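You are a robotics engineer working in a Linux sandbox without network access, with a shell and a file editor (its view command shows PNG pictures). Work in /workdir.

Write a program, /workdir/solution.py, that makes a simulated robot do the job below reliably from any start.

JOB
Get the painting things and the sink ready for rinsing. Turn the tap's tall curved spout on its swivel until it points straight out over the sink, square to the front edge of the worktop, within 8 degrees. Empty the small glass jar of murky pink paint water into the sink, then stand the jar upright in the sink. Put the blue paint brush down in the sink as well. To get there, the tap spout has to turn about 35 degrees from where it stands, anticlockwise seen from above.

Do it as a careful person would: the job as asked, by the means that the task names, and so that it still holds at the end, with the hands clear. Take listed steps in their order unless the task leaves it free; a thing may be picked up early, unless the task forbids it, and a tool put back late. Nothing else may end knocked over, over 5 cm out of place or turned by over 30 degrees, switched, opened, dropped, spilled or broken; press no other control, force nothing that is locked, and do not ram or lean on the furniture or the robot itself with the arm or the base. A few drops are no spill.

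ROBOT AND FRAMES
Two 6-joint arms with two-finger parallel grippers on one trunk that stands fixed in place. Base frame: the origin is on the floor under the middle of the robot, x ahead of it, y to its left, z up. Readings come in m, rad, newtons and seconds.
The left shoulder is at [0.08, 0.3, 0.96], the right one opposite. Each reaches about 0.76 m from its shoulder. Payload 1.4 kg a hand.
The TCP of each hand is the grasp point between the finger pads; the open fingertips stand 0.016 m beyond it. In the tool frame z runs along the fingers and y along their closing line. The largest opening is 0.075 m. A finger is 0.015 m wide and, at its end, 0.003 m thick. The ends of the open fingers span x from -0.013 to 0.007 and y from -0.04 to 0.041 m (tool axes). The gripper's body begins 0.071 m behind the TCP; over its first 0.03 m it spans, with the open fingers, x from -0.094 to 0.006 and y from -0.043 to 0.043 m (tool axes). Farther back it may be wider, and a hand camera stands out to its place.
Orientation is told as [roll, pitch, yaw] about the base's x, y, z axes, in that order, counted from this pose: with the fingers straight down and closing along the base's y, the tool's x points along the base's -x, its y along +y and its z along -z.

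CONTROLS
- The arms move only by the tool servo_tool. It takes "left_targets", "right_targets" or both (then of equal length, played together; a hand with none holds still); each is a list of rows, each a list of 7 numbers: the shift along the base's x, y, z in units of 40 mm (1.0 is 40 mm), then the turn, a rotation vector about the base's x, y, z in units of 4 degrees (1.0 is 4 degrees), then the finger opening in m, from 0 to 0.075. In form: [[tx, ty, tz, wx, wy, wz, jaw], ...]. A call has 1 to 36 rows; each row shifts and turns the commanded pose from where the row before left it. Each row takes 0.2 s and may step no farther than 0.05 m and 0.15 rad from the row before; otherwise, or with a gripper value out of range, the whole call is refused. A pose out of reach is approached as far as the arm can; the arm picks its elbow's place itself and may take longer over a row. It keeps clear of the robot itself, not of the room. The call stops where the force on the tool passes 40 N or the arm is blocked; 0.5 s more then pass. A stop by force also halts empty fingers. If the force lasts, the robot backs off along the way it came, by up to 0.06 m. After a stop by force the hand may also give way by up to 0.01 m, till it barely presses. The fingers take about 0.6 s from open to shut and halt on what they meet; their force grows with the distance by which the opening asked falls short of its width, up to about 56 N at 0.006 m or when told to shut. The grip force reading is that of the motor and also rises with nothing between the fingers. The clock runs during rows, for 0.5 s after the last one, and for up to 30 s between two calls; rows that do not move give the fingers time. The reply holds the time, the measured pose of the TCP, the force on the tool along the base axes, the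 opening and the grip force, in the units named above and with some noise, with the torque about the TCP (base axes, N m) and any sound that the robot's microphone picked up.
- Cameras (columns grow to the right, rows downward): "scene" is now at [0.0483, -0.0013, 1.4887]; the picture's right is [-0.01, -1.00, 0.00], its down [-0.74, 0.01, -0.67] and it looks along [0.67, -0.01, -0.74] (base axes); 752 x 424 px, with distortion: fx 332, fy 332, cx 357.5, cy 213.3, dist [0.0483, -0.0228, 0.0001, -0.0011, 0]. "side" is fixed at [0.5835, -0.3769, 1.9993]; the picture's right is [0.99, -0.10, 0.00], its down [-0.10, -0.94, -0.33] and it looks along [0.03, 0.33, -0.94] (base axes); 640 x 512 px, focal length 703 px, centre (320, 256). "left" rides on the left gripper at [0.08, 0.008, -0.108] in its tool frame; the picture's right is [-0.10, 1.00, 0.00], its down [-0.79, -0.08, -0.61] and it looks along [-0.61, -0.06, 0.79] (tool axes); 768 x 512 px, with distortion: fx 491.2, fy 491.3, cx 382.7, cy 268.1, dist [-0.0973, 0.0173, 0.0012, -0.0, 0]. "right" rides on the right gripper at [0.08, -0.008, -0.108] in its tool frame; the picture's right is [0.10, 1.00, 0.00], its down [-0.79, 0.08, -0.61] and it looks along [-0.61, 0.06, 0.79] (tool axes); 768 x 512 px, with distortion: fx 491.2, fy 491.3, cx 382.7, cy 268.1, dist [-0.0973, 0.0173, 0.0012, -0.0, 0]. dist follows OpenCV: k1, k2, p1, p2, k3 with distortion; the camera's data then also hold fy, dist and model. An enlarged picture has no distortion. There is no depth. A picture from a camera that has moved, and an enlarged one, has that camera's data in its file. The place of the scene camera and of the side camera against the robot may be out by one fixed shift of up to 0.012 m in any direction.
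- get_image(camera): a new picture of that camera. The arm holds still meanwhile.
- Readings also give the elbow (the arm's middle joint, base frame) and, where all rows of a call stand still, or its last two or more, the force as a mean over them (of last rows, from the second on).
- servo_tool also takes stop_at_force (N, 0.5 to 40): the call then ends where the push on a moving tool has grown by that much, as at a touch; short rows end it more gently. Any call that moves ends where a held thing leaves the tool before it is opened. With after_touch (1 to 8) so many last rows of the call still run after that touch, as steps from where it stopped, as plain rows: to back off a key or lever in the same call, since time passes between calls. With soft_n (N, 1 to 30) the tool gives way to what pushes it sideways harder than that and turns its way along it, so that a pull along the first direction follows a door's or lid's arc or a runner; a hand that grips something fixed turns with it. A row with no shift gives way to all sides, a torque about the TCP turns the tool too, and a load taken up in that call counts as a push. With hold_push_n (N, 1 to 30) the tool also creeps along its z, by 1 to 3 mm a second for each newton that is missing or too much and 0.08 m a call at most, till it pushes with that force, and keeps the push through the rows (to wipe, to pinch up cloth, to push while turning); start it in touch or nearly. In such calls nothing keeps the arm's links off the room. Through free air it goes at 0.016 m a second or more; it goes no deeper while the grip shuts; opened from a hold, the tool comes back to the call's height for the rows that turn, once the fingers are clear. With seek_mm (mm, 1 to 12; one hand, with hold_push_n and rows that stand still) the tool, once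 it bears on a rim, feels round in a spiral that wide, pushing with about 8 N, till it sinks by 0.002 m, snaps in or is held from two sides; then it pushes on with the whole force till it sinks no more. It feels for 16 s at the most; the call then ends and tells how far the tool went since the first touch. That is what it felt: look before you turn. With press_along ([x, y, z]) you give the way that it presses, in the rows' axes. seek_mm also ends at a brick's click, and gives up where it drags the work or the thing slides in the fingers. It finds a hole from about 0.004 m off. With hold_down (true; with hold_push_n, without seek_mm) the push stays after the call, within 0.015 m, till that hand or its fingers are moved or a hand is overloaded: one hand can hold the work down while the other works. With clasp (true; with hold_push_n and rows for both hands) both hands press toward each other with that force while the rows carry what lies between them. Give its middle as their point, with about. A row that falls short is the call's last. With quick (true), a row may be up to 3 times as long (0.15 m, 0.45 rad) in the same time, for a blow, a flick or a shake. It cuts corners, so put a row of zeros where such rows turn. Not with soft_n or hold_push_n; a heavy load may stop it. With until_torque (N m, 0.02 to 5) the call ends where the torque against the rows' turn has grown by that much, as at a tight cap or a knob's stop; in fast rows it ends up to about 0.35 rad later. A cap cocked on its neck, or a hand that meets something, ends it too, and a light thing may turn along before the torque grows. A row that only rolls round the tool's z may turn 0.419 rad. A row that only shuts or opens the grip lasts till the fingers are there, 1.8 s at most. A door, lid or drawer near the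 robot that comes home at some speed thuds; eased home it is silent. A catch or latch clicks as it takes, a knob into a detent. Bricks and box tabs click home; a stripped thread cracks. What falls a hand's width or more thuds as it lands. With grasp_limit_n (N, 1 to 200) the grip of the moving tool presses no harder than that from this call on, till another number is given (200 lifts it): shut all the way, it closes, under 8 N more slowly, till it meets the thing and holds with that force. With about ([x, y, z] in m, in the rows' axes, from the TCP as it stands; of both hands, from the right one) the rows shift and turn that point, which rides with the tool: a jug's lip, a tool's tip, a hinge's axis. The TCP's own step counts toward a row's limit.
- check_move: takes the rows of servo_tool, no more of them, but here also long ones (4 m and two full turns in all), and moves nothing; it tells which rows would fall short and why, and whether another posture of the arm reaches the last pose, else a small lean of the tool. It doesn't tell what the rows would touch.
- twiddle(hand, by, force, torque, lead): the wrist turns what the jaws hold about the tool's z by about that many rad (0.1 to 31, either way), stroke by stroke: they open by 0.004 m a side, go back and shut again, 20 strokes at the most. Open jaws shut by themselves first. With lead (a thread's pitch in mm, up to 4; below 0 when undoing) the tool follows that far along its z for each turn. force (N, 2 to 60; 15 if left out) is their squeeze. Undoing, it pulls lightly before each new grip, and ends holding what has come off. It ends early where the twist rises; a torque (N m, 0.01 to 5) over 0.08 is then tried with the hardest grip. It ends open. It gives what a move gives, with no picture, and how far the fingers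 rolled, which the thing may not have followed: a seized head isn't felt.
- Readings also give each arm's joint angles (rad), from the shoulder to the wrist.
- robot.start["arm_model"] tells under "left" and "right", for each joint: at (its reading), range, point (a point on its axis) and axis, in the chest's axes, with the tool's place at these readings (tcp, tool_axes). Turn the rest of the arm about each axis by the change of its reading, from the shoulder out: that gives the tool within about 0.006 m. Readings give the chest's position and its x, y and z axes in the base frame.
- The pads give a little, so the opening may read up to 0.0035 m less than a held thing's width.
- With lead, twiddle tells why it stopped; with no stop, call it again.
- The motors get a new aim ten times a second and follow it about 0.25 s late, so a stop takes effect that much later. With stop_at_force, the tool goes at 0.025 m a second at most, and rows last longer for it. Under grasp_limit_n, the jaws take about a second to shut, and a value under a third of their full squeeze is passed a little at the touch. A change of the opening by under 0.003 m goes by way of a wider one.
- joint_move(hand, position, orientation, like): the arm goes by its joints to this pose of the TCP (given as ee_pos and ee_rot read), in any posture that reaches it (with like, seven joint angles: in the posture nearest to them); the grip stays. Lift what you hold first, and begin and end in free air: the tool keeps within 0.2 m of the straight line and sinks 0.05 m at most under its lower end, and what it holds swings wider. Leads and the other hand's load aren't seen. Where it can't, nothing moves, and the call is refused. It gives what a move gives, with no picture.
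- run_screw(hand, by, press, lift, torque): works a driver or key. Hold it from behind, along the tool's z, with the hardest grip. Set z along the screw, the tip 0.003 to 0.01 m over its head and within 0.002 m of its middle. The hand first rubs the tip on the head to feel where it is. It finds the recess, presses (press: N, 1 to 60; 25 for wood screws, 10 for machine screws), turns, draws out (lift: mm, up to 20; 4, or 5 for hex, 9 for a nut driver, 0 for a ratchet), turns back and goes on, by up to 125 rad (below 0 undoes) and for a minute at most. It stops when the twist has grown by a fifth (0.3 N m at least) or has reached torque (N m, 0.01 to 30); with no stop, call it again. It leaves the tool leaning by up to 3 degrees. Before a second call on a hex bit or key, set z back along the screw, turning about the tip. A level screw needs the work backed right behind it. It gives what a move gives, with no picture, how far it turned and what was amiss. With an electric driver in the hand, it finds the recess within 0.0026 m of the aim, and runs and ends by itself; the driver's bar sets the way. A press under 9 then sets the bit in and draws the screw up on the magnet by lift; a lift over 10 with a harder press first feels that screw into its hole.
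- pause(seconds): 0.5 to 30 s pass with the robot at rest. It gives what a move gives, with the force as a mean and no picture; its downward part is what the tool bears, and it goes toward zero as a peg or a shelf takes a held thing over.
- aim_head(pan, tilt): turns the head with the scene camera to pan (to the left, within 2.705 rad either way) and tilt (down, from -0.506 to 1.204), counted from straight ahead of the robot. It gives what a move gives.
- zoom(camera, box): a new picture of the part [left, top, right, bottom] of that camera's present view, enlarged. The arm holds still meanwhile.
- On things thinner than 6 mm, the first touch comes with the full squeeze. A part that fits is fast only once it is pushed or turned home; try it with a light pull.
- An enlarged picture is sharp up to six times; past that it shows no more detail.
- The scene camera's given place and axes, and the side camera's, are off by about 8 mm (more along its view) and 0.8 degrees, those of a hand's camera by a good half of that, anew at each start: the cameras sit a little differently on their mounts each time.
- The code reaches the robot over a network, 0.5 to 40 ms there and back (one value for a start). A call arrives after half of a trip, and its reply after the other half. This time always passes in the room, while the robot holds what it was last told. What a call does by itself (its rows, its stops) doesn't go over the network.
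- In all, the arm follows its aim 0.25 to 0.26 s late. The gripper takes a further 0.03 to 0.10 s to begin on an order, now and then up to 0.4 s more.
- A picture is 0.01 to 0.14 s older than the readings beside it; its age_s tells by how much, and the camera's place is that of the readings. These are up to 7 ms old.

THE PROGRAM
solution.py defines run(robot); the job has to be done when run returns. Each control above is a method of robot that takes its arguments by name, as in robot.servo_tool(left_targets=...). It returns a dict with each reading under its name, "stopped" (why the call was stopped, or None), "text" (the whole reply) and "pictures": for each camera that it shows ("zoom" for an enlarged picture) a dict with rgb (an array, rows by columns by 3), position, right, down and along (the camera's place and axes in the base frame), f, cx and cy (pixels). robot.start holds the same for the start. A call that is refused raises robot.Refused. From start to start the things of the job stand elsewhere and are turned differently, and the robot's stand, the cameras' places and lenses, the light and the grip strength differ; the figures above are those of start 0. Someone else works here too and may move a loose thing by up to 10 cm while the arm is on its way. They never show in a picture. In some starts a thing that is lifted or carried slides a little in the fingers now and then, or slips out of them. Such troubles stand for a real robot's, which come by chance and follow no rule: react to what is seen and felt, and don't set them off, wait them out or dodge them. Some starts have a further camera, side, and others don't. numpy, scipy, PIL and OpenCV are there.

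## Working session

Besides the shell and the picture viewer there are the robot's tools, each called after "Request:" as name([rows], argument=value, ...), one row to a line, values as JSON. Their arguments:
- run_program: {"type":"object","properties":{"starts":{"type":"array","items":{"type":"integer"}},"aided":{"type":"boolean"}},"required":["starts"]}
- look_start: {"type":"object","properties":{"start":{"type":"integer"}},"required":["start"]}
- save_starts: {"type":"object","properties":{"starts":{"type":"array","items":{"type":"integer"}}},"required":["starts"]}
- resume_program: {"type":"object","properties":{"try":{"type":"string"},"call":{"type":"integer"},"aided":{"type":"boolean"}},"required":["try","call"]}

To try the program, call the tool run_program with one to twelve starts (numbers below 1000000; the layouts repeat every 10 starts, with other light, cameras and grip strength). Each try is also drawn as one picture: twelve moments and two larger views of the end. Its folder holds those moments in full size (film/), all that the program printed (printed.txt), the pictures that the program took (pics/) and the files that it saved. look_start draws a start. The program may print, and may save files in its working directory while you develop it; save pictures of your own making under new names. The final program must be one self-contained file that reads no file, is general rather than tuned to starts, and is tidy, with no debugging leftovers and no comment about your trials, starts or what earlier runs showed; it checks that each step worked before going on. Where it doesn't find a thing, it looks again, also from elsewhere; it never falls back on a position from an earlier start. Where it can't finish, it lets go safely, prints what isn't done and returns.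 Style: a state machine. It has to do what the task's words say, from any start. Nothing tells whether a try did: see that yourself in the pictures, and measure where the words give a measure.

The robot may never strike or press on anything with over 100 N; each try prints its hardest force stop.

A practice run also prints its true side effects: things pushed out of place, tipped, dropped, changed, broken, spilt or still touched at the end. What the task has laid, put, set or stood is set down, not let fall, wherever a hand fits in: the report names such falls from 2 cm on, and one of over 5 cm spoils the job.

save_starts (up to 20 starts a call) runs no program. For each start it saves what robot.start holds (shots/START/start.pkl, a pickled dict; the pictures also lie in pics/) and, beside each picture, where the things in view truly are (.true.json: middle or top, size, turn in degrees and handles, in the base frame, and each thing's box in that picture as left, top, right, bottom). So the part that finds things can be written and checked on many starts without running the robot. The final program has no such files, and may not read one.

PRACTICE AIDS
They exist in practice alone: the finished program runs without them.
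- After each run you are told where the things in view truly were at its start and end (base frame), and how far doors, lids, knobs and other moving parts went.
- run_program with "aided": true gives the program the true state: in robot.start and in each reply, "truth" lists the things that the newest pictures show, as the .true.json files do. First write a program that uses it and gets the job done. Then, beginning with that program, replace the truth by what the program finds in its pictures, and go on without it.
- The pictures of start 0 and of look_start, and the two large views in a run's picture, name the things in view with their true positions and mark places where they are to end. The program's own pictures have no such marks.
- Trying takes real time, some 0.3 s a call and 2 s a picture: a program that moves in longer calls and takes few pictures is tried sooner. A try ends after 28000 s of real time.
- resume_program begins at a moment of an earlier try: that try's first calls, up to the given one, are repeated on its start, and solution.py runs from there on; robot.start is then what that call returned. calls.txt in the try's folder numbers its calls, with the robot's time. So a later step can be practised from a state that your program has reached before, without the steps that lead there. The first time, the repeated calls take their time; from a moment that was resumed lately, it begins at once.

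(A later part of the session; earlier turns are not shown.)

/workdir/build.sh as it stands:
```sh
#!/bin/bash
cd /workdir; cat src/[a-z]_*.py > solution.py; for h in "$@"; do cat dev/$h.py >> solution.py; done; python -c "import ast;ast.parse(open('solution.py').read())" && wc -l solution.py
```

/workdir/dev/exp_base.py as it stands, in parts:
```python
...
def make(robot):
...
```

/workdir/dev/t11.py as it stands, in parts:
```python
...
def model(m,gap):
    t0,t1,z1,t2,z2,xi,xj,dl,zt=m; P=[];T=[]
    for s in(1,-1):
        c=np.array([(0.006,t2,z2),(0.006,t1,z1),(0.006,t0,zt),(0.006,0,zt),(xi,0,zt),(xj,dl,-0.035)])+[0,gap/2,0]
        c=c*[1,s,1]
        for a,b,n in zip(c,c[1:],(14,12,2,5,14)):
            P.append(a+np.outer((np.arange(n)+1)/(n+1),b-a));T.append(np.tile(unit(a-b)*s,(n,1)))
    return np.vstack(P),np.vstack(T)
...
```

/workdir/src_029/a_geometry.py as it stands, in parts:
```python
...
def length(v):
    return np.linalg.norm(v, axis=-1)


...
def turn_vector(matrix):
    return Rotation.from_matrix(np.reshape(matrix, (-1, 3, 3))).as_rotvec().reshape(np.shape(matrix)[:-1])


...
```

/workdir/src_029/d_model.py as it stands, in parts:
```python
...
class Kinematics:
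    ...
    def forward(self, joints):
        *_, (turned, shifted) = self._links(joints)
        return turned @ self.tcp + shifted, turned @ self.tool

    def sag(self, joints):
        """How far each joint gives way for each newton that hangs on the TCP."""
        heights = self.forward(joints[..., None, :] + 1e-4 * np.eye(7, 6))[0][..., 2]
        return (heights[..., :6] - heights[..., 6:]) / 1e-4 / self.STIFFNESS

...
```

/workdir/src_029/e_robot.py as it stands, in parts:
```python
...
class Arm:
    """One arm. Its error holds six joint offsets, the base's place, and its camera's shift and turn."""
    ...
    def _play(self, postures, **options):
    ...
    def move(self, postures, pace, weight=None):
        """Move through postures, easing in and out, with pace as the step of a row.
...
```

Request:
resume_program(try="030_start20170", call=71, aided=true)

```text
start 20170: the program ran to its end; ended at 204 s after 11 calls; force stops 0; side effects: rinse jar tipped; rinse jar is still touched; picture: runs/031_start20170/film.png
truly, at the start (base frame, m): tap spout middle [0.848, -0.155, 1.182], turned to -35.0 degrees (shut 0.0, open 60.0); rinse jar middle [0.409, -0.11, 0.958], turned 170.0 degrees; sink bowl middle [0.679, -0.2, 0.752], turned -90.0 degrees; sink bowl inside top [0.677, -0.2, 0.74], turned -90.0 degrees; blue wash brush middle [0.404, 0.121, 0.914], turned -69.0 degrees; mug middle [0.6, 0.391, 0.957], turned -60.0 degrees; cupboard door middle [0.411, 0.528, 0.515], turned to 0.0 degrees (shut 0.0, open 94.0)
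truly, at the end (base frame, m): tap spout middle [0.834, -0.199, 1.182], turned to -0.5 degrees (shut 0.0, open 60.0); rinse jar middle [0.746, -0.074, 1.035], turned 98.0 degrees; sink bowl middle [0.679, -0.2, 0.752], turned -90.0 degrees; sink bowl inside top [0.677, -0.2, 0.74], turned -90.0 degrees; blue wash brush middle [0.404, 0.121, 0.914], turned -69.0 degrees; plug middle [0.906, -0.01, 0.926], turned -90.0 degrees; tap lever middle [0.912, -0.26, 0.982], turned to 0.0 degrees (shut 0.0, open 40.0)
truly, parts that move: tap spout turns from 0 (shut) to 60 (open) degrees: -35 at the start, -35 to -0.5 on the way, -0.5 at the end; cupboard door turns from 0 (shut) to 94 (open) degrees: 0 at the start, 0 to 0 on the way, 0 at the end; tap lever turns from 0 (shut) to 40 (open) degrees: 0 at the start, 0 to 0 on the way, 0 at the end
True
t189.8 J [ 428  711  751  662 2110 1132] lag [ -2 -21  19 -47 -19   2] F [-4. -3. -5.] M [0.   0.02 0.07]  
t192.3 J [ 427  791  721  482 2144 1202] lag [ -3 -33  41 -65 -23  10] F [-6. -3. -5.] M [0.02 0.05 0.07]  
t194.2 J [ 425  833  717  387 2161 1234] lag [ -3 -41  41 -69 -24  17] F [-6. -3. -5.] M [0.   0.06 0.06]  
t196.0 J [ 426  876  679  334 2180 1269] lag [ -5 -59  76 -85 -34   9] F [-9. -4. -7.] M [-0.01 -0.05  0.06]  
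t197.7 J [ 424  898  666  290 2188 1290] lag [  -4  -61   87 -101  -32   11] F [-9. -4. -6.] M [0.02 0.04 0.02]  
t199.4 J [ 424  934  647  234 2200 1316] lag [  -5  -73  103 -114  -34   12] F [-8. -3. -6.] M [0.01 0.08 0.03]  
t201.3 J [ 424  973  620  169 2217 1343] lag [  -6  -85  127 -128  -39   16] F [-8. -4. -6.] M [-0.04  0.03  0.07]  
t202.9 J [ 424  974  617  170 2217 1343] lag [  -6  -86  129 -129  -39   16] F [-8. -4. -6.] M [-0.01  0.02  0.05]  
t204.4 J [ 424  975  617  171 2217 1343] lag [  -6  -86  130 -130  -39   16] F [-8. -3. -7.] M [-0.03  0.03  0.06]
```

```bash
cd /workdir; cat > dev/exp_a.py <<'E'
def run(robot):
    a = make(robot)
    a.weight = 3.4; a.command = a.joints + np.array([0, 9, -1, 14, 16, 0]) / 1e3 + 3.4 * a.model.sag(a.joints); a.goal = a.command - 3.4 * a.model.sag(a.joints)
    rd = Arm._read
    def _r(s, reply):
        rd(s, reply); p, ax = s.model.forward(s.command); print("      off", (p - s.reading[0]) * 1e3, round(length(p - s.reading[0]) * 1e3), "rad", round(length(turn_vector(ax @ s.reading[1].T)), 3))
    Arm._read = _r
    q0, q1 = a.goal, np.array([419, 861, 751, 120, 2166, 1329]) / 1e3
    print("lead", (a.model.forward(q1 + 3.4 * a.model.sag(q1))[0] - a.model.forward(q1)[0]) * 1e3, 3400 * a.model.sag(q1))
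    for part in (0.3, 0.5, 0.7, 0.85, 1.0, 0.0, 1.0, 0.0, 1.15):
        print(part)
        try: a.move(q0 + part * (q1 - q0), a.GENTLE)
        except Setback:
            a.command = a.joints + 3.4 * a.model.sag(a.joints)
            a._play([a.command] * 5)
E
bash build.sh exp_base exp_a
```

```text
1496 solution.py
```

Request:
resume_program(try="030_start20170", call=71, aided=true)

```text
start 20170: the program ran to its end; ended at 220 s after 10 calls; force stops 0; side effects: rinse jar tipped; rinse jar is still touched; picture: runs/032_start20170/film.png
truly, at the start (base frame, m): tap spout middle [0.848, -0.155, 1.182], turned to -35.0 degrees (shut 0.0, open 60.0); rinse jar middle [0.409, -0.11, 0.958], turned 170.0 degrees; sink bowl middle [0.679, -0.2, 0.752], turned -90.0 degrees; sink bowl inside top [0.677, -0.2, 0.74], turned -90.0 degrees; blue wash brush middle [0.404, 0.121, 0.914], turned -69.0 degrees; mug middle [0.6, 0.391, 0.957], turned -60.0 degrees; cupboard door middle [0.411, 0.528, 0.515], turned to 0.0 degrees (shut 0.0, open 94.0)
truly, at the end (base frame, m): tap spout middle [0.834, -0.199, 1.182], turned to -0.5 degrees (shut 0.0, open 60.0); rinse jar middle [0.765, -0.072, 1.048], turned 99.0 degrees; sink bowl middle [0.679, -0.2, 0.752], turned -90.0 degrees; sink bowl inside top [0.677, -0.2, 0.74], turned -90.0 degrees; blue wash brush middle [0.404, 0.121, 0.914], turned -69.0 degrees; plug middle [0.906, -0.01, 0.926], turned -90.0 degrees; tap lever middle [0.912, -0.26, 0.982], turned to 0.0 degrees (shut 0.0, open 40.0)
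truly, parts that move: tap spout turns from 0 (shut) to 60 (open) degrees: -35 at the start, -35 to -0.5 on the way, -0.5 at the end; cupboard door turns from 0 (shut) to 94 (open) degrees: 0 at the start, 0 to 0 on the way, 0 at the end; tap lever turns from 0 (shut) to 40 (open) degrees: 0 at the start, 0 to 0 on the way, 0 at the end
lead [-3.13 -1.83 48.18] [  0.   -28.83 -20.32 -78.51   3.16  13.99]
0.3
t188.0 J [ 429  611  783  820 2063 1055] lag [  0  -7 -22 -57  18   9] F [-6. -3. -7.] M [ 0.03 -0.05  0.06]  
      off [ 8.69  0.43 24.93] 26 rad 0.094
0.5
t190.1 J [ 427  689  775  615 2092 1132] lag [ -1 -20 -23 -61  15  12] F [-8. -4. -8.] M [ 0.09 -0.12  0.07]  
      off [ 4.98 -1.13 36.18] 37 rad 0.113
0.7
t192.2 J [ 424  743  766  424 2117 1207] lag [ -1 -10 -22 -76  15  16] F [ 2.  1. -1.] M [0.01 0.06 0.03]  
      off [ 5.25 -0.9  34.82] 35 rad 0.12
0.85
t194.7 J [ 422  804  777  339 2126 1253] lag [  -1  -21  -41 -145   24   30] F [0. 1. 0.] M [ 0.05  0.01 -0.04] stopped in row 7 (right hand): the arm was blocked; the comm 
      off [ 7.21 -1.91 67.89] 68 rad 0.228
t196.2 J [ 422  806  773  344 2126 1255] lag [  0 -29 -15 -78   5  10] F [ 1.  1. -1.] M [ 0.08  0.   -0.02]  
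      off [ 1.82 -0.14 44.73] 45 rad 0.13
1.0
t198.5 J [ 419  858  773  136 2160 1323] lag [  0 -26 -42 -95   8  19] F [-11.  -5.  -6.] M [0.   0.05 0.  ]  
      off [-1.48 -2.66 61.19] 61 rad 0.176
0.0
t203.8 J [ 434  543  836 1084 2040  950] lag [ -2 -36 -62  -6   3  -5] F [-1. -0. -5.] M [ 0.16 -0.12 -0.07]  
      off [ 0.82 -1.51 41.64] 42 rad 0.102
1.0
t209.2 J [ 418  856  779  124 2157 1319] lag [  0 -24 -48 -82  11  23] F [-4. -1. -4.] M [0.   0.09 0.06]  
      off [-1.98 -2.56 60.19] 60 rad 0.17
0.0
t214.5 J [ 432  544  838 1078 2043  950] lag [  0 -37 -64   0   0  -5] F [6. 4. 0.] M [ 0.12 -0.09 -0.05]  
      off [-0.68 -0.51 41.94] 42 rad 0.099
1.15
t220.2 J [ 417  898  787  -16 2172 1377] lag [  0 -16 -62 -93  15  24] F [-6. -3. -4.] M [-0.06  0.11  0.04]  
      off [-3.4  -4.61 64.78] 65 rad 0.189
```

```bash
cd /workdir && cat build.sh && cat src/e_robot.py
```

```text
#!/bin/bash
cd /workdir; cat src/[a-z]_*.py > solution.py; for h in "$@"; do cat dev/$h.py >> solution.py; done; python -c "import ast;ast.parse(open('solution.py').read())" && wc -l solution.py
# ---------------------------------------------------------------------------------------------
# The head and the arms
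# ---------------------------------------------------------------------------------------------

class Setback(Exception):
    """A step did not work out."""


class Head:
    """The head camera. Its error is the shift and turn that take it into the sink's frame."""

    TILT = 0.74
    AHEAD = np.array([-0.65, 0, 0, 0, 0, 0])
    DOUBT = np.diag([0.06, 0.2, 0.012, 0.018, 0.018, 0.03]) ** 2

    def __init__(self, robot):
        self.robot = robot
        self.pan = self.error = self.whole = None

    @property
    def base(self):
        return self.error[:3] * [1, 1, 0]

    def aim(self, pan):
        """Turn the head and calibrate it against the sink. False if the sink is not made out."""
        if pan != self.pan:
            self.robot.aim_head(pan=float(pan), tilt=self.TILT)
            self.robot.pause(seconds=0.5)
            view = self._picture()
            error, _, share = calibrate(view.nudged, view.whiteness(), SINK_OUTLINE, self.AHEAD, self.DOUBT)
            self.pan = None
            if share > 0.81:
                self.pan, self.error, self.whole = pan, error, view.nudged(error)
        return pan == self.pan

    def _picture(self):
        return View(self.robot.get_image(camera="scene")["pictures"]["scene"])

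    def look(self):
        return self._picture().nudged(self.error)

    def zoom(self, point, radius):
        pixels = np.clip(self.whole.project(point + radius * ALL_WAYS), 0, self.whole.rgb.shape[1::-1])
        box = [int(edge) for edge in (*pixels.min(0), *pixels.max(0))]
        return View(self.robot.zoom(camera="scene", box=box)["pictures"]["zoom"]).nudged(self.error)


class Arm:
    """One arm. Its error holds six joint offsets, the base's place, and its camera's shift and turn."""

    DOUBT = np.diag([0.012, 0.01, 0.015, 0.045, 0.025, 0.05, 0.018, 0.015, 0.004] + [0.006] * 3 + [0.005] * 3) ** 2
    DRIFT = np.diag([0.002] * 6 + [0.001] * 3 + [0.0002] * 6) ** 2
    PARKED = np.array([-0.9, -0.7, 1.9, 1.2, np.pi / 2, 0.0])
    BRISK, GENTLE, STEADY, SLOW = 0.03, 0.015, 0.01, 0.005

    def __init__(self, robot, side):
        self.robot, self.side = robot, side
        self.model = Kinematics(robot.start["arm_model"][side], np.array(robot.start["chest position"]))
        self.error, self.doubt, self.good_views = np.zeros(15), self.DOUBT, 0
        self._read(robot.start)
        self.command = self.goal = self.joints
        self.jaw = self.opening = self.first_gap = OPEN
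        self.weight, self.load, self.trail = 0.0, np.zeros((0, 4)), []
        view, (position, axes) = View(robot.start["pictures"][side]), self.reading
        self.camera = view.placed(axes.T @ (view.position - position), axes.T @ view.axes)

    def _read(self, reply):
        axes = Rotation.from_euler("xyz", reply[f"{self.side}_ee_rot"]).as_matrix() @ FINGERS_DOWN
        self.reading = np.array(reply[f"{self.side}_ee_pos"]), axes
        self.gap = reply[f"{self.side}_finger_gap"]

    # Where the arm truly is.

    @property
    def joints(self):
        return self.model.inverse(*self.reading)

    @property
    def pose(self):
        return self.pose_at(self.joints, self.error)

    @property
    def shoulder(self):
        return self.model.base + self.error[6:9]

    @property
    def calibrated(self):
        return self.good_views >= 4

    @property
    def holds(self):
        return len(self.load) > 0 and self.gap > 0.002

    @property
    def hand(self):
        return np.vstack([hand_balls(self.gap), self.load])

    def pose_at(self, joints, error):
        position, axes = self.model.forward(joints + error[:6])
        return position + error[6:9], axes

    def joints_for(self, position, axes):
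        return self.model.inverse(position - self.error[6:9], axes) - self.error[:6]

    def balls(self, joints, hand):
        middles, radii = self.model.balls(joints + self.error[:6], hand)
        return middles + self.error[6:9], radii

    def clearance(self, joints, room, hand):
        middles, radii = self.balls(joints, hand)
        from_trunk = length((middles - self.error[6:9])[..., :2]) - TRUNK_RADIUS
        return (np.minimum(room.distance(middles), from_trunk) - radii).min(-1)

    # Looking.

    def view_at(self, view, joints, error):
        (position, axes), mount = self.pose_at(joints, error), self.camera.nudged(error[9:])
        return view.placed(position + axes @ mount.position, axes @ mount.axes)

    def look(self):
        view = View(self.robot.get_image(camera=self.side)["pictures"][self.side])
        axes = view.axes @ self.camera.axes.T
        self.reading = view.position - axes @ self.camera.position, axes
        return self.view_at(view, self.joints, self.error)

    def hidden_pixels(self):
        return finger_mask(self.camera.nudged(self.error[9:]), self.gap)

    def calibrate_camera(self, view):
        """Learn from the fingers in a picture how the camera sits on the hand."""
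        self._learn(lambda error: self.camera.nudged(error[9:]), view.whiteness(), finger_outline(self.gap))

    def calibrate_joints(self, view):
        """Learn from the sink in a picture, just taken, where the arm truly is."""
        joints, image = self.joints, np.where(self.hidden_pixels(), np.nan, view.whiteness())
        self.good_views += self._learn(lambda error: self.view_at(view, joints, error), image, SINK_OUTLINE)

    def _learn(self, place, image, outline):
        error, doubt, share = calibrate(place, image, outline, self.error, self.doubt + self.DRIFT)
        if share > 0.7:
            self.error, self.doubt = error, doubt
        return share > 0.7

    # Moving.

    def _play(self, postures, **options):
        positions, axes = self.model.forward(np.vstack([self.command, postures]))
        spins = np.degrees(turn_vector(axes[1:] @ np.swapaxes(axes[:-1], 1, 2)))
        rows = np.column_stack([np.diff(positions, axis=0) / 0.04, spins / 4, [self.jaw] * len(spins)]).tolist()
        for first in range(0, len(rows), 36):
            reply = self.robot.servo_tool(**{f"{self.side}_targets": rows[first:first + 36]}, **options)
            self.command = postures[first:first + 36][-1]
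            self._read(reply)
            if "out of reach" in reply["text"]:
                self.command = self.model.inverse(self.model.forward(self.command)[0], self.reading[1])
            if reply["stopped"] or (len(self.load) and not self.holds):
                self.command = self.goal = self.joints if reply["stopped"] else self.command
                raise Setback(reply["stopped"] or "the hand has lost what it held")

    def move(self, postures, pace, weight=None):
        """Move through postures, easing in and out, with pace as the step of a row.

        The joints are soft, so they are led by as much as the weight in the hand pulls them back.
        """
        postures = np.vstack([self.goal, postures])
        positions, axes = self.model.forward(postures)
        legs = np.max([length(np.diff(positions, axis=0)), np.abs(np.diff(postures, axis=0)).max(1) / 3.5,
                       length(turn_vector(axes[1:] @ np.swapaxes(axes[:-1], 1, 2))) / 3.5], axis=0)
        marks = np.r_[0, np.cumsum(legs + 1e-9)]
        part = np.cumsum(np.convolve(np.ones(int(np.ceil(marks[-1] / pace))), [1, 1, 1, 0, 0]))
        part = part / part[-1]
        steps = np.transpose([np.interp(part * marks[-1], marks, joint) for joint in postures.T])
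        old_lead = self.command - self.goal - self.weight * self.model.sag(self.goal)
        weights = self.weight + part * (0 if weight is None else weight - self.weight)
        self.goal, self.weight = steps[-1], weights[-1]
        self.trail.extend(steps)
        self._play(steps + times(weights, self.model.sag(steps)) + times(1 - part, old_lead))

    def follow(self, positions, axes, pace=GENTLE, weight=None):
        """Move in straight lines through one pose or several."""
        position, now = self.pose_at(self.goal, self.error)
        positions, axes = np.vstack([position, positions]), np.vstack([[now], np.reshape(axes, (-1, 3, 3))])
        marks, fine = np.arange(len(positions)), np.arange(1, 8 * len(positions) - 7) / 8
        positions = np.transpose([np.interp(fine, marks, axis) for axis in positions.T])
        self.move(self.joints_for(positions, Slerp(marks, Rotation.from_matrix(axes))(fine).as_matrix()), pace, weight)

    def settle(self, within=0.0015, most=0.05):
        """Lead the joints against their friction, by most rad at the most, till the hand is at its goal."""
        start = self.command
        for _ in range(4):
            if length(self.pose[0] - self.pose_at(self.goal, self.error)[0]) < within:
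                break
            command = np.clip(self.command + 0.75 * (self.goal - self.joints), start - most, start + most)
            self._play(self.command + times([0.3, 0.6, 0.85, 1, 1], command - self.command))

    def grip(self, force=200):
        self.jaw = 0.0
        self._play([self.command] * 5, grasp_limit_n=force)
        self.first_gap, self.trail = self.gap, [self.goal]

    def put_back(self):
        """Go back to where the fingers gripped, by the way that the hand has come, and let go there."""
        apart = length(self.trail - self.joints)
        self.move(self.trail[np.argmax(apart < apart.min() + 0.03)::-1], self.STEADY)
        self.move(self.goal, self.SLOW, weight=0.0)
        self.let_go()

    def open(self, opening=None):
        """Open the fingers so wide, or else as wide as they were before they gripped."""
        self.weight, self.load = 0.0, np.zeros((0, 4))
        self.jaw = self.opening = opening or self.opening
        self._play([self.command] * 5)

    def let_go(self, opening=None):
        """Stop pushing on what the fingers hold, then open them."""
        self.move(self.joints, self.SLOW)
        self.open(opening)

    def travel(self, goal, room):
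        """Go to a posture by a smooth way round whatever is in the room."""
        start, part, rng = self.goal, np.linspace(0, 1, 31), np.random.default_rng(0)

        def way(bows):
            return start + times(part, goal - start) + np.sin(np.pi * np.outer(part, [1, 2])) @ bows.reshape(-1, 2, 6)

        def score(bows):
            joints = way(bows)
            cramped = (np.maximum(1 - self.clearance(joints, room, self.hand) / 0.06, 0) ** 4
                       + np.maximum(1 - self.model.slack(joints) / 0.1, 0) ** 4)
            return -cramped.sum(1) - 0.3 * (bows ** 2).sum(1)

        for spread in (0.15, 0.3, 0.5):
            guesses = np.linspace(0, spread, 60)[:, None] * rng.standard_normal((60, 12))
            joints = way(evolve(score, guesses, 30, rng)[0])[0]
            clear, slack = self.clearance(joints, room, self.hand), self.model.slack(joints)
            if clear.min() > min(0.015, *clear[[0, -1]]) - 0.003 and slack.min() >= min(0.01, *slack[[0, -1]]):
                return self.move(joints[1:], self.BRISK)
        raise Setback(f"the {self.side} arm has no free way")

    def rise(self):
        """Lift the camera straight up, leaning the hand no more than the wrist needs."""
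        position, axes = self.pose
        camera, sideways = position + axes @ self.camera.position, np.cross(position - self.shoulder, UP)
        cameras = camera + times(np.linspace(0, max(1.2 - camera[2], 0), 13)[np.r_[0, 0:13]], UP)
        leant = turn(times(np.linspace(0, 1.4, 71), unit(sideways))) @ axes
        positions = cameras[:, None] - leant @ self.camera.position
        slack = self.model.slack(self.joints_for(positions, np.broadcast_to(leant, (14, 71, 3, 3))))
        least = np.minimum(slack, 0.1).argmax(1)
        self.follow(positions[np.arange(14), least], leant[least])

    def lower(self, room):
        """Lower the hand straight down till what it holds rests on whatever is under it."""
        position, axes = self.pose
        positions = position - times(np.arange(0, 0.5, 0.005), UP)
        free = self.clearance(self.joints_for(positions, axes), room, self.hand) > -0.015
        self.follow(positions[free.argmin()], axes, self.SLOW, weight=0.0)

    def park(self, room):
        if not np.allclose(self.goal, self.PARKED):
            self.travel(self.PARKED, room)
            self.open(OPEN)
```

```bash
cd /workdir && cat src/g_job.py
```

```text
# ---------------------------------------------------------------------------------------------
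# The job
# ---------------------------------------------------------------------------------------------

class State(Enum):
    RAISE_ARMS = auto()
    FIND_SINK = auto()
    SURVEY = auto()
    SEARCH = auto()
    CALIBRATE = auto()
    TURN_SPOUT = auto()
    PICK_JAR = auto()
    EMPTY_JAR = auto()
    STAND_JAR = auto()
    PICK_BRUSH = auto()
    TURN_BRUSH = auto()
    LAY_BRUSH = auto()
    RECOVER = auto()
    GIVE_UP = auto()
    DONE = auto()


class Job:
    """Each state is a method of the same name that returns the next state.

    SURVEY follows every step: it looks at the result and goes on to the first step that is not done.
    A Setback in a step leads to RECOVER, which frees the hand and goes back to SURVEY.
    """

    AFTER_SETBACK = {State.RAISE_ARMS: State.RAISE_ARMS, State.FIND_SINK: State.FIND_SINK, State.GIVE_UP: State.DONE}
    MOST_VISITS = {State.RAISE_ARMS: 2, State.FIND_SINK: 2, State.SURVEY: 30, State.RECOVER: 15}

    def __init__(self, robot):
        self.robot, self.rng = robot, np.random.default_rng(0)
        self.head, self.arms = Head(robot), [Arm(robot, "left"), Arm(robot, "right")]
        self.room = Room(0.0, [])
        self.pan = self.overview = None                 # the head's place for a survey, and its picture
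        self.spout = self.jar = self.brush = None       # what has been seen since the last survey began
        self.arm = None                                 # the arm at work
        self.pick = self.pour = self.lay = None         # its ways with the thing that it takes
        self.side = None                                # the side of the jar that it pinches
        self.poured = False                             # whether the jar has been tipped over the sink

    def run(self):
        state, visits = State.RAISE_ARMS, Counter()
        while state is not State.DONE:
            visits[state] += 1
            if visits[state] > self.MOST_VISITS.get(state, 7):
                state = State.GIVE_UP
            try:
                state = getattr(self, state.name.lower())()
            except (Setback, self.robot.Refused) as setback:
                print(f"{state.name}: {setback}")
                state = self.AFTER_SETBACK.get(state, State.RECOVER)

    # Getting to know the room.

    def raise_arms(self):
        """Lift both hands above the worktop and park them at the sides, clear of the head's view."""
        for arm in self.arms:
            arm.calibrate_camera(View(self.robot.start["pictures"][arm.side]))
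            arm.rise()
            arm.move(np.linspace(arm.goal, arm.PARKED, 12), arm.BRISK)
        return State.FIND_SINK

    def find_sink(self):
        if not any(self.head.aim(pan) for pan in (self.robot.start["head pan, tilt"][0], 0.0, -0.4, 0.4)):
            raise Setback("the sink is not in sight")
        self.pan = bearing([0, 0.15, 0] - self.head.base)
        for arm in self.arms:
            arm.error[6:9] = self.head.base
        return State.SURVEY

    def survey(self):
        """With the arms parked, look where the spout, the jar, the brush and other things are."""
        for arm in self.arms:
            arm.park(self.room)
        self.arm = self.spout = self.jar = self.brush = None
        if not any(self.head.aim(self.pan + change) for change in (0.0, -0.15, 0.15)):
            raise Setback("the sink is not in sight")
        self.overview = self.head.look()
        self._find_things(self.overview, self.head.zoom)
        self._find_clutter()
        return self._next_step()

    def search(self):
        """Look from other places, with the head and then the hands, for what the survey missed."""
        for view, zoom in self._other_views():
            self._find_things(view, zoom)
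            if self._next_step() is not State.SEARCH:
                for arm in self.arms:
                    arm.park(self.room)
                self._find_clutter()
                return self._next_step()
        return State.GIVE_UP

    def calibrate(self):
        arm = self.arm = next(arm for arm in self.arms if not arm.calibrated)
        for _ in range(8):
            arm.travel(plan_calibration(arm, self.room, self.rng), self.room)
            view = arm.look()
            arm.calibrate_camera(view)
            arm.calibrate_joints(view)
            if arm.calibrated:
                break
        return State.SURVEY

    def _other_views(self):
        for change in (0.45, -0.45):
            if self.head.aim(self.pan + change):
                yield self.head.look(), self.head.zoom
        for arm in self.arms:
            for joints in plan_search(arm, self.room, self.rng):
                arm.travel(joints, self.room)
                view = arm.look()
                yield view, lambda point, radius: view
            arm.park(self.room)

    def _find_things(self, view, zoom):
        """Look for whatever has not been seen yet. zoom(point, radius) gives a closer view."""
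        if self.spout is None and view.shows(spout_line(0.0)).all():
            self.spout = find_spout(zoom(TAP + [-BEND_RADIUS, 0, BEND_Z], 0.2))
        self.jar = self.jar or find_jar(view, zoom, self.room.jar)
        self.brush = self.brush or find_brush(view)
        if self.brush is None and view.shows(DRAIN):
            self.brush = find_brush(zoom(DRAIN, 0.25))
        self.room.spout = self.room.spout if self.spout is None else self.spout
        self.room.jar = self.jar or self.room.jar

    def _find_clutter(self):
        known = [thing.balls() for thing in (self.jar, self.brush) if thing]
        known += [balls_at(*arm.balls(arm.PARKED, arm.hand)) for arm in self.arms]
        self.room.posts = find_clutter(self.overview, np.vstack(known))

    def _steps_left(self):
        """The steps that are not seen to be done, in their order, each with the state that begins it."""
        steps = [("turn the spout straight", State.TURN_SPOUT, self.spout, lambda spout: abs(spout) < STRAIGHT),
                 ("empty the jar into the sink", State.PICK_JAR, self.jar, self._emptied),
                 ("stand the jar in the sink", State.PICK_JAR, self.jar, lambda jar: jar.in_sink),
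                 ("put the brush in the sink", State.PICK_BRUSH, self.brush, lambda brush: brush.in_sink)]
        return {words: State.SEARCH if thing is None else state
                for words, state, thing, done in steps if thing is None or not done(thing)}

    def _next_step(self):
        if not all(arm.calibrated for arm in self.arms):
            return State.CALIBRATE
        return next(iter(self._steps_left().values()), State.DONE)

    # The steps.

    def turn_spout(self):
        """Grip the nozzle lightly and lead it round the swivel."""
        swing = choose([plan_swing(arm, self.room) for arm in self.arms], "reach the spout")
        arm = self.arm = swing.arm
        arm.travel(swing.first_joints, self.room)
        arm.follow(*swing[1])
        arm.settle(0.003)
        arm.grip(force=20)
        if abs(arm.gap - 2 * TUBE_RADIUS) > 0.009:
            raise Setback("the fingers missed the spout")
        arm.follow(*swing[2:-1], arm.SLOW)
        arm.settle(0.003, most=0.2)
        arm.let_go()
        arm.follow(*swing[-1])
        self.room.spout = bearing(TAP - swing.positions[-2])
        return State.SURVEY

    def pick_jar(self):
        """Check the jar's place from close by, pinch its wall and carry it to where the pour begins."""
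        options = {}
        for arm, side in itertools.product(self.arms, (1, -1)):
            pick, stand = plan_jar_pick(arm, self.room, side), plan_jar_stand(arm, self.room, side)
            if pick.leading_to(stand).ease > 0:
                pour = plan_pour(arm, self.room, pick, side)
                options[pick.leading_to(pour, stand)] = side, pour
        self.pick = choose(options, "take the jar")
        self.side, self.pour = options[self.pick]
        arm = self.arm = self.pick.arm
        arm.open(PINCH_GAP)
        arm.travel(self.pick.first_joints, self.room)
        rim = fit_rim(arm.look(), self.jar.rim, (0.035, 0.035, 0.008), least=0.6)
        if rim is None or length(rim - self.jar.rim) > 0.025:
            raise Setback("the jar is not where it was")
        self.pick = self.pick.shifted(rim - self.jar.rim)
        arm.follow(*self.pick[1], arm.STEADY)
        arm.follow(*self.pick[2], arm.SLOW)
        arm.settle(0.002, most=0.03)
        arm.grip()
        if not LEAST_PINCH < arm.gap < 0.016 or (self.jar.full and not self._holds_water()):
            raise Setback("the fingers missed the jar's wall")
        arm.load = pinched_jar(self.side).balls()
        arm.follow(*self.pick[3], arm.SLOW, EMPTY_WEIGHT if self._emptied(self.jar) else FULL_WEIGHT)
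        self._check_pinch()
        arm.settle(0.008)
        arm.follow(*self.pour[:5], arm.STEADY)
        self._check_pinch()
        return State.STAND_JAR if self._emptied(self.jar) else State.EMPTY_JAR

    def empty_jar(self):
        """Tip the jar over the bowl, let it drain, right it and look that the water is gone."""
        arm = self.arm
        arm.follow(*self.pour[5:9])
        arm.follow(*self.pour[9:], arm.STEADY, EMPTY_WEIGHT)
        self.robot.pause(seconds=2.5)
        self.poured = True
        arm.follow(*self.pour[:3:-1], arm.BRISK)
        if self._holds_water():
            raise Setback("water is left in the jar")
        return State.STAND_JAR

    def stand_jar(self):
        """Stand the jar down, leaning the hand less by as much as the jar has pivoted in the fingers."""
        arm = self.arm
        leans = PINCH_LEAN - PIVOT_PER_GAP * np.linspace(arm.first_gap - arm.gap, 0, 3)
        options = {plan_jar_stand(arm, self.room, self.side, lean).liked(-5 * lean): lean for lean in leans}
        stand = choose(options, "stand the jar in the sink")
        self.room.jar = pinched_jar(self.side, options[stand]).carried(*stand[2])
        self._set_down(stand, self.room.without_jar())
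        return State.SURVEY

    def pick_brush(self):
        """Check the brush's place from close by, grip its handle and lift it."""
        options = plan_brush_moves(self.arms, self.room, self.brush)
        if not any(way.possible for way in options):
            return State.TURN_BRUSH
        self.pick = choose(options, "take the brush")
        self.lay = options[self.pick]
        arm = self.arm = self.pick.arm
        arm.open(BRUSH_GAP)
        arm.travel(self.pick.first_joints, self.room)
        arm.follow(*self.pick[1])
        self._aim_at_brush()
        arm.follow(*self.pick[2], arm.SLOW)
        arm.settle(most=0.025)
        self._aim_at_brush()
        arm.grip()
        if not 0.002 < arm.gap < 0.012:
            raise Setback("the fingers missed the brush")
        position, axes = arm.pose
        self.brush.direction = bearing(np.cross(axes[:, 1], UP))
        arm.load = balls_at((self.brush.balls()[::3, :3] - position) @ axes, 0.008)
        arm.follow(*self.pick[3], arm.SLOW)
        return State.LAY_BRUSH

    def turn_brush(self):
        """With the fingertips, push round a brush that lies too awkwardly for a grip."""
        stroke = choose(plan_brush_turns(self.arms, self.room, self.brush), "reach the brush")
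        arm = self.arm = stroke.arm
        arm.open(0.006)
        arm.travel(stroke.first_joints, self.room)
        for k in (1, 2, 3):
            arm.follow(*stroke[k], arm.SLOW)
        return State.SURVEY

    def lay_brush(self):
        self._set_down(self.lay, self.room, opening=0.018)
        return State.SURVEY

    def _emptied(self, jar):
        return self.poured and not jar.full

    def _check_pinch(self):
        if self.arm.gap < LEAST_PINCH:
            raise Setback("the jar slides in the fingers")

    def _holds_water(self):
        view = self.arm.look()
        return shows_water(view, pinched_jar(self.side).carried(*self.arm.pose), self.arm.hidden_pixels())

    def _aim_at_brush(self):
        shift = fit_brush(self.arm.look(), self.brush)
        if shift is None:
            raise Setback("the brush is not where it was")
        self.pick, self.brush.middle = self.pick.shifted(shift), self.brush.middle + shift

    def _set_down(self, way, room, opening=None):
        """Set down what the hand holds by a way of four poses: over a place, just over it, down, and off."""
        arm = self.arm
        arm.travel(way.first_joints, room)
        arm.follow(*way[1:3], arm.SLOW)
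        arm.follow(*way[2], weight=0.0)
        arm.settle(0.007, most=0.02)
        if arm.pose[0][2] > way.positions[2, 2] + 0.05:
            raise Setback("the hand does not get down")
        arm.let_go(opening)
        arm.follow(*way[3], arm.SLOW)

    # When something goes wrong.

    def recover(self):
        """Put back what the hand still holds, open it and draw it back."""
        if self.arm and self.arm.holds:
            self.arm.put_back()
            self.room.jar = self.jar
        self._free_hand()
        return State.SURVEY

    def give_up(self):
        """Say what is left to do, set down what the hand holds and draw the hand back."""
        print("Not seen to be done:", "; ".join(self._steps_left()))
        if self.arm and self.arm.holds:
            self.arm.lower(self.room.without_jar())
        self._free_hand()
        return State.DONE

    def _free_hand(self):
        if self.arm:
            self.arm.open()
            withdrawal = plan_withdrawal(self.arm, self.room)
            if withdrawal.ease > 0:
                self.arm.follow(*withdrawal[:])


def run(robot):
    Job(robot).run()
```

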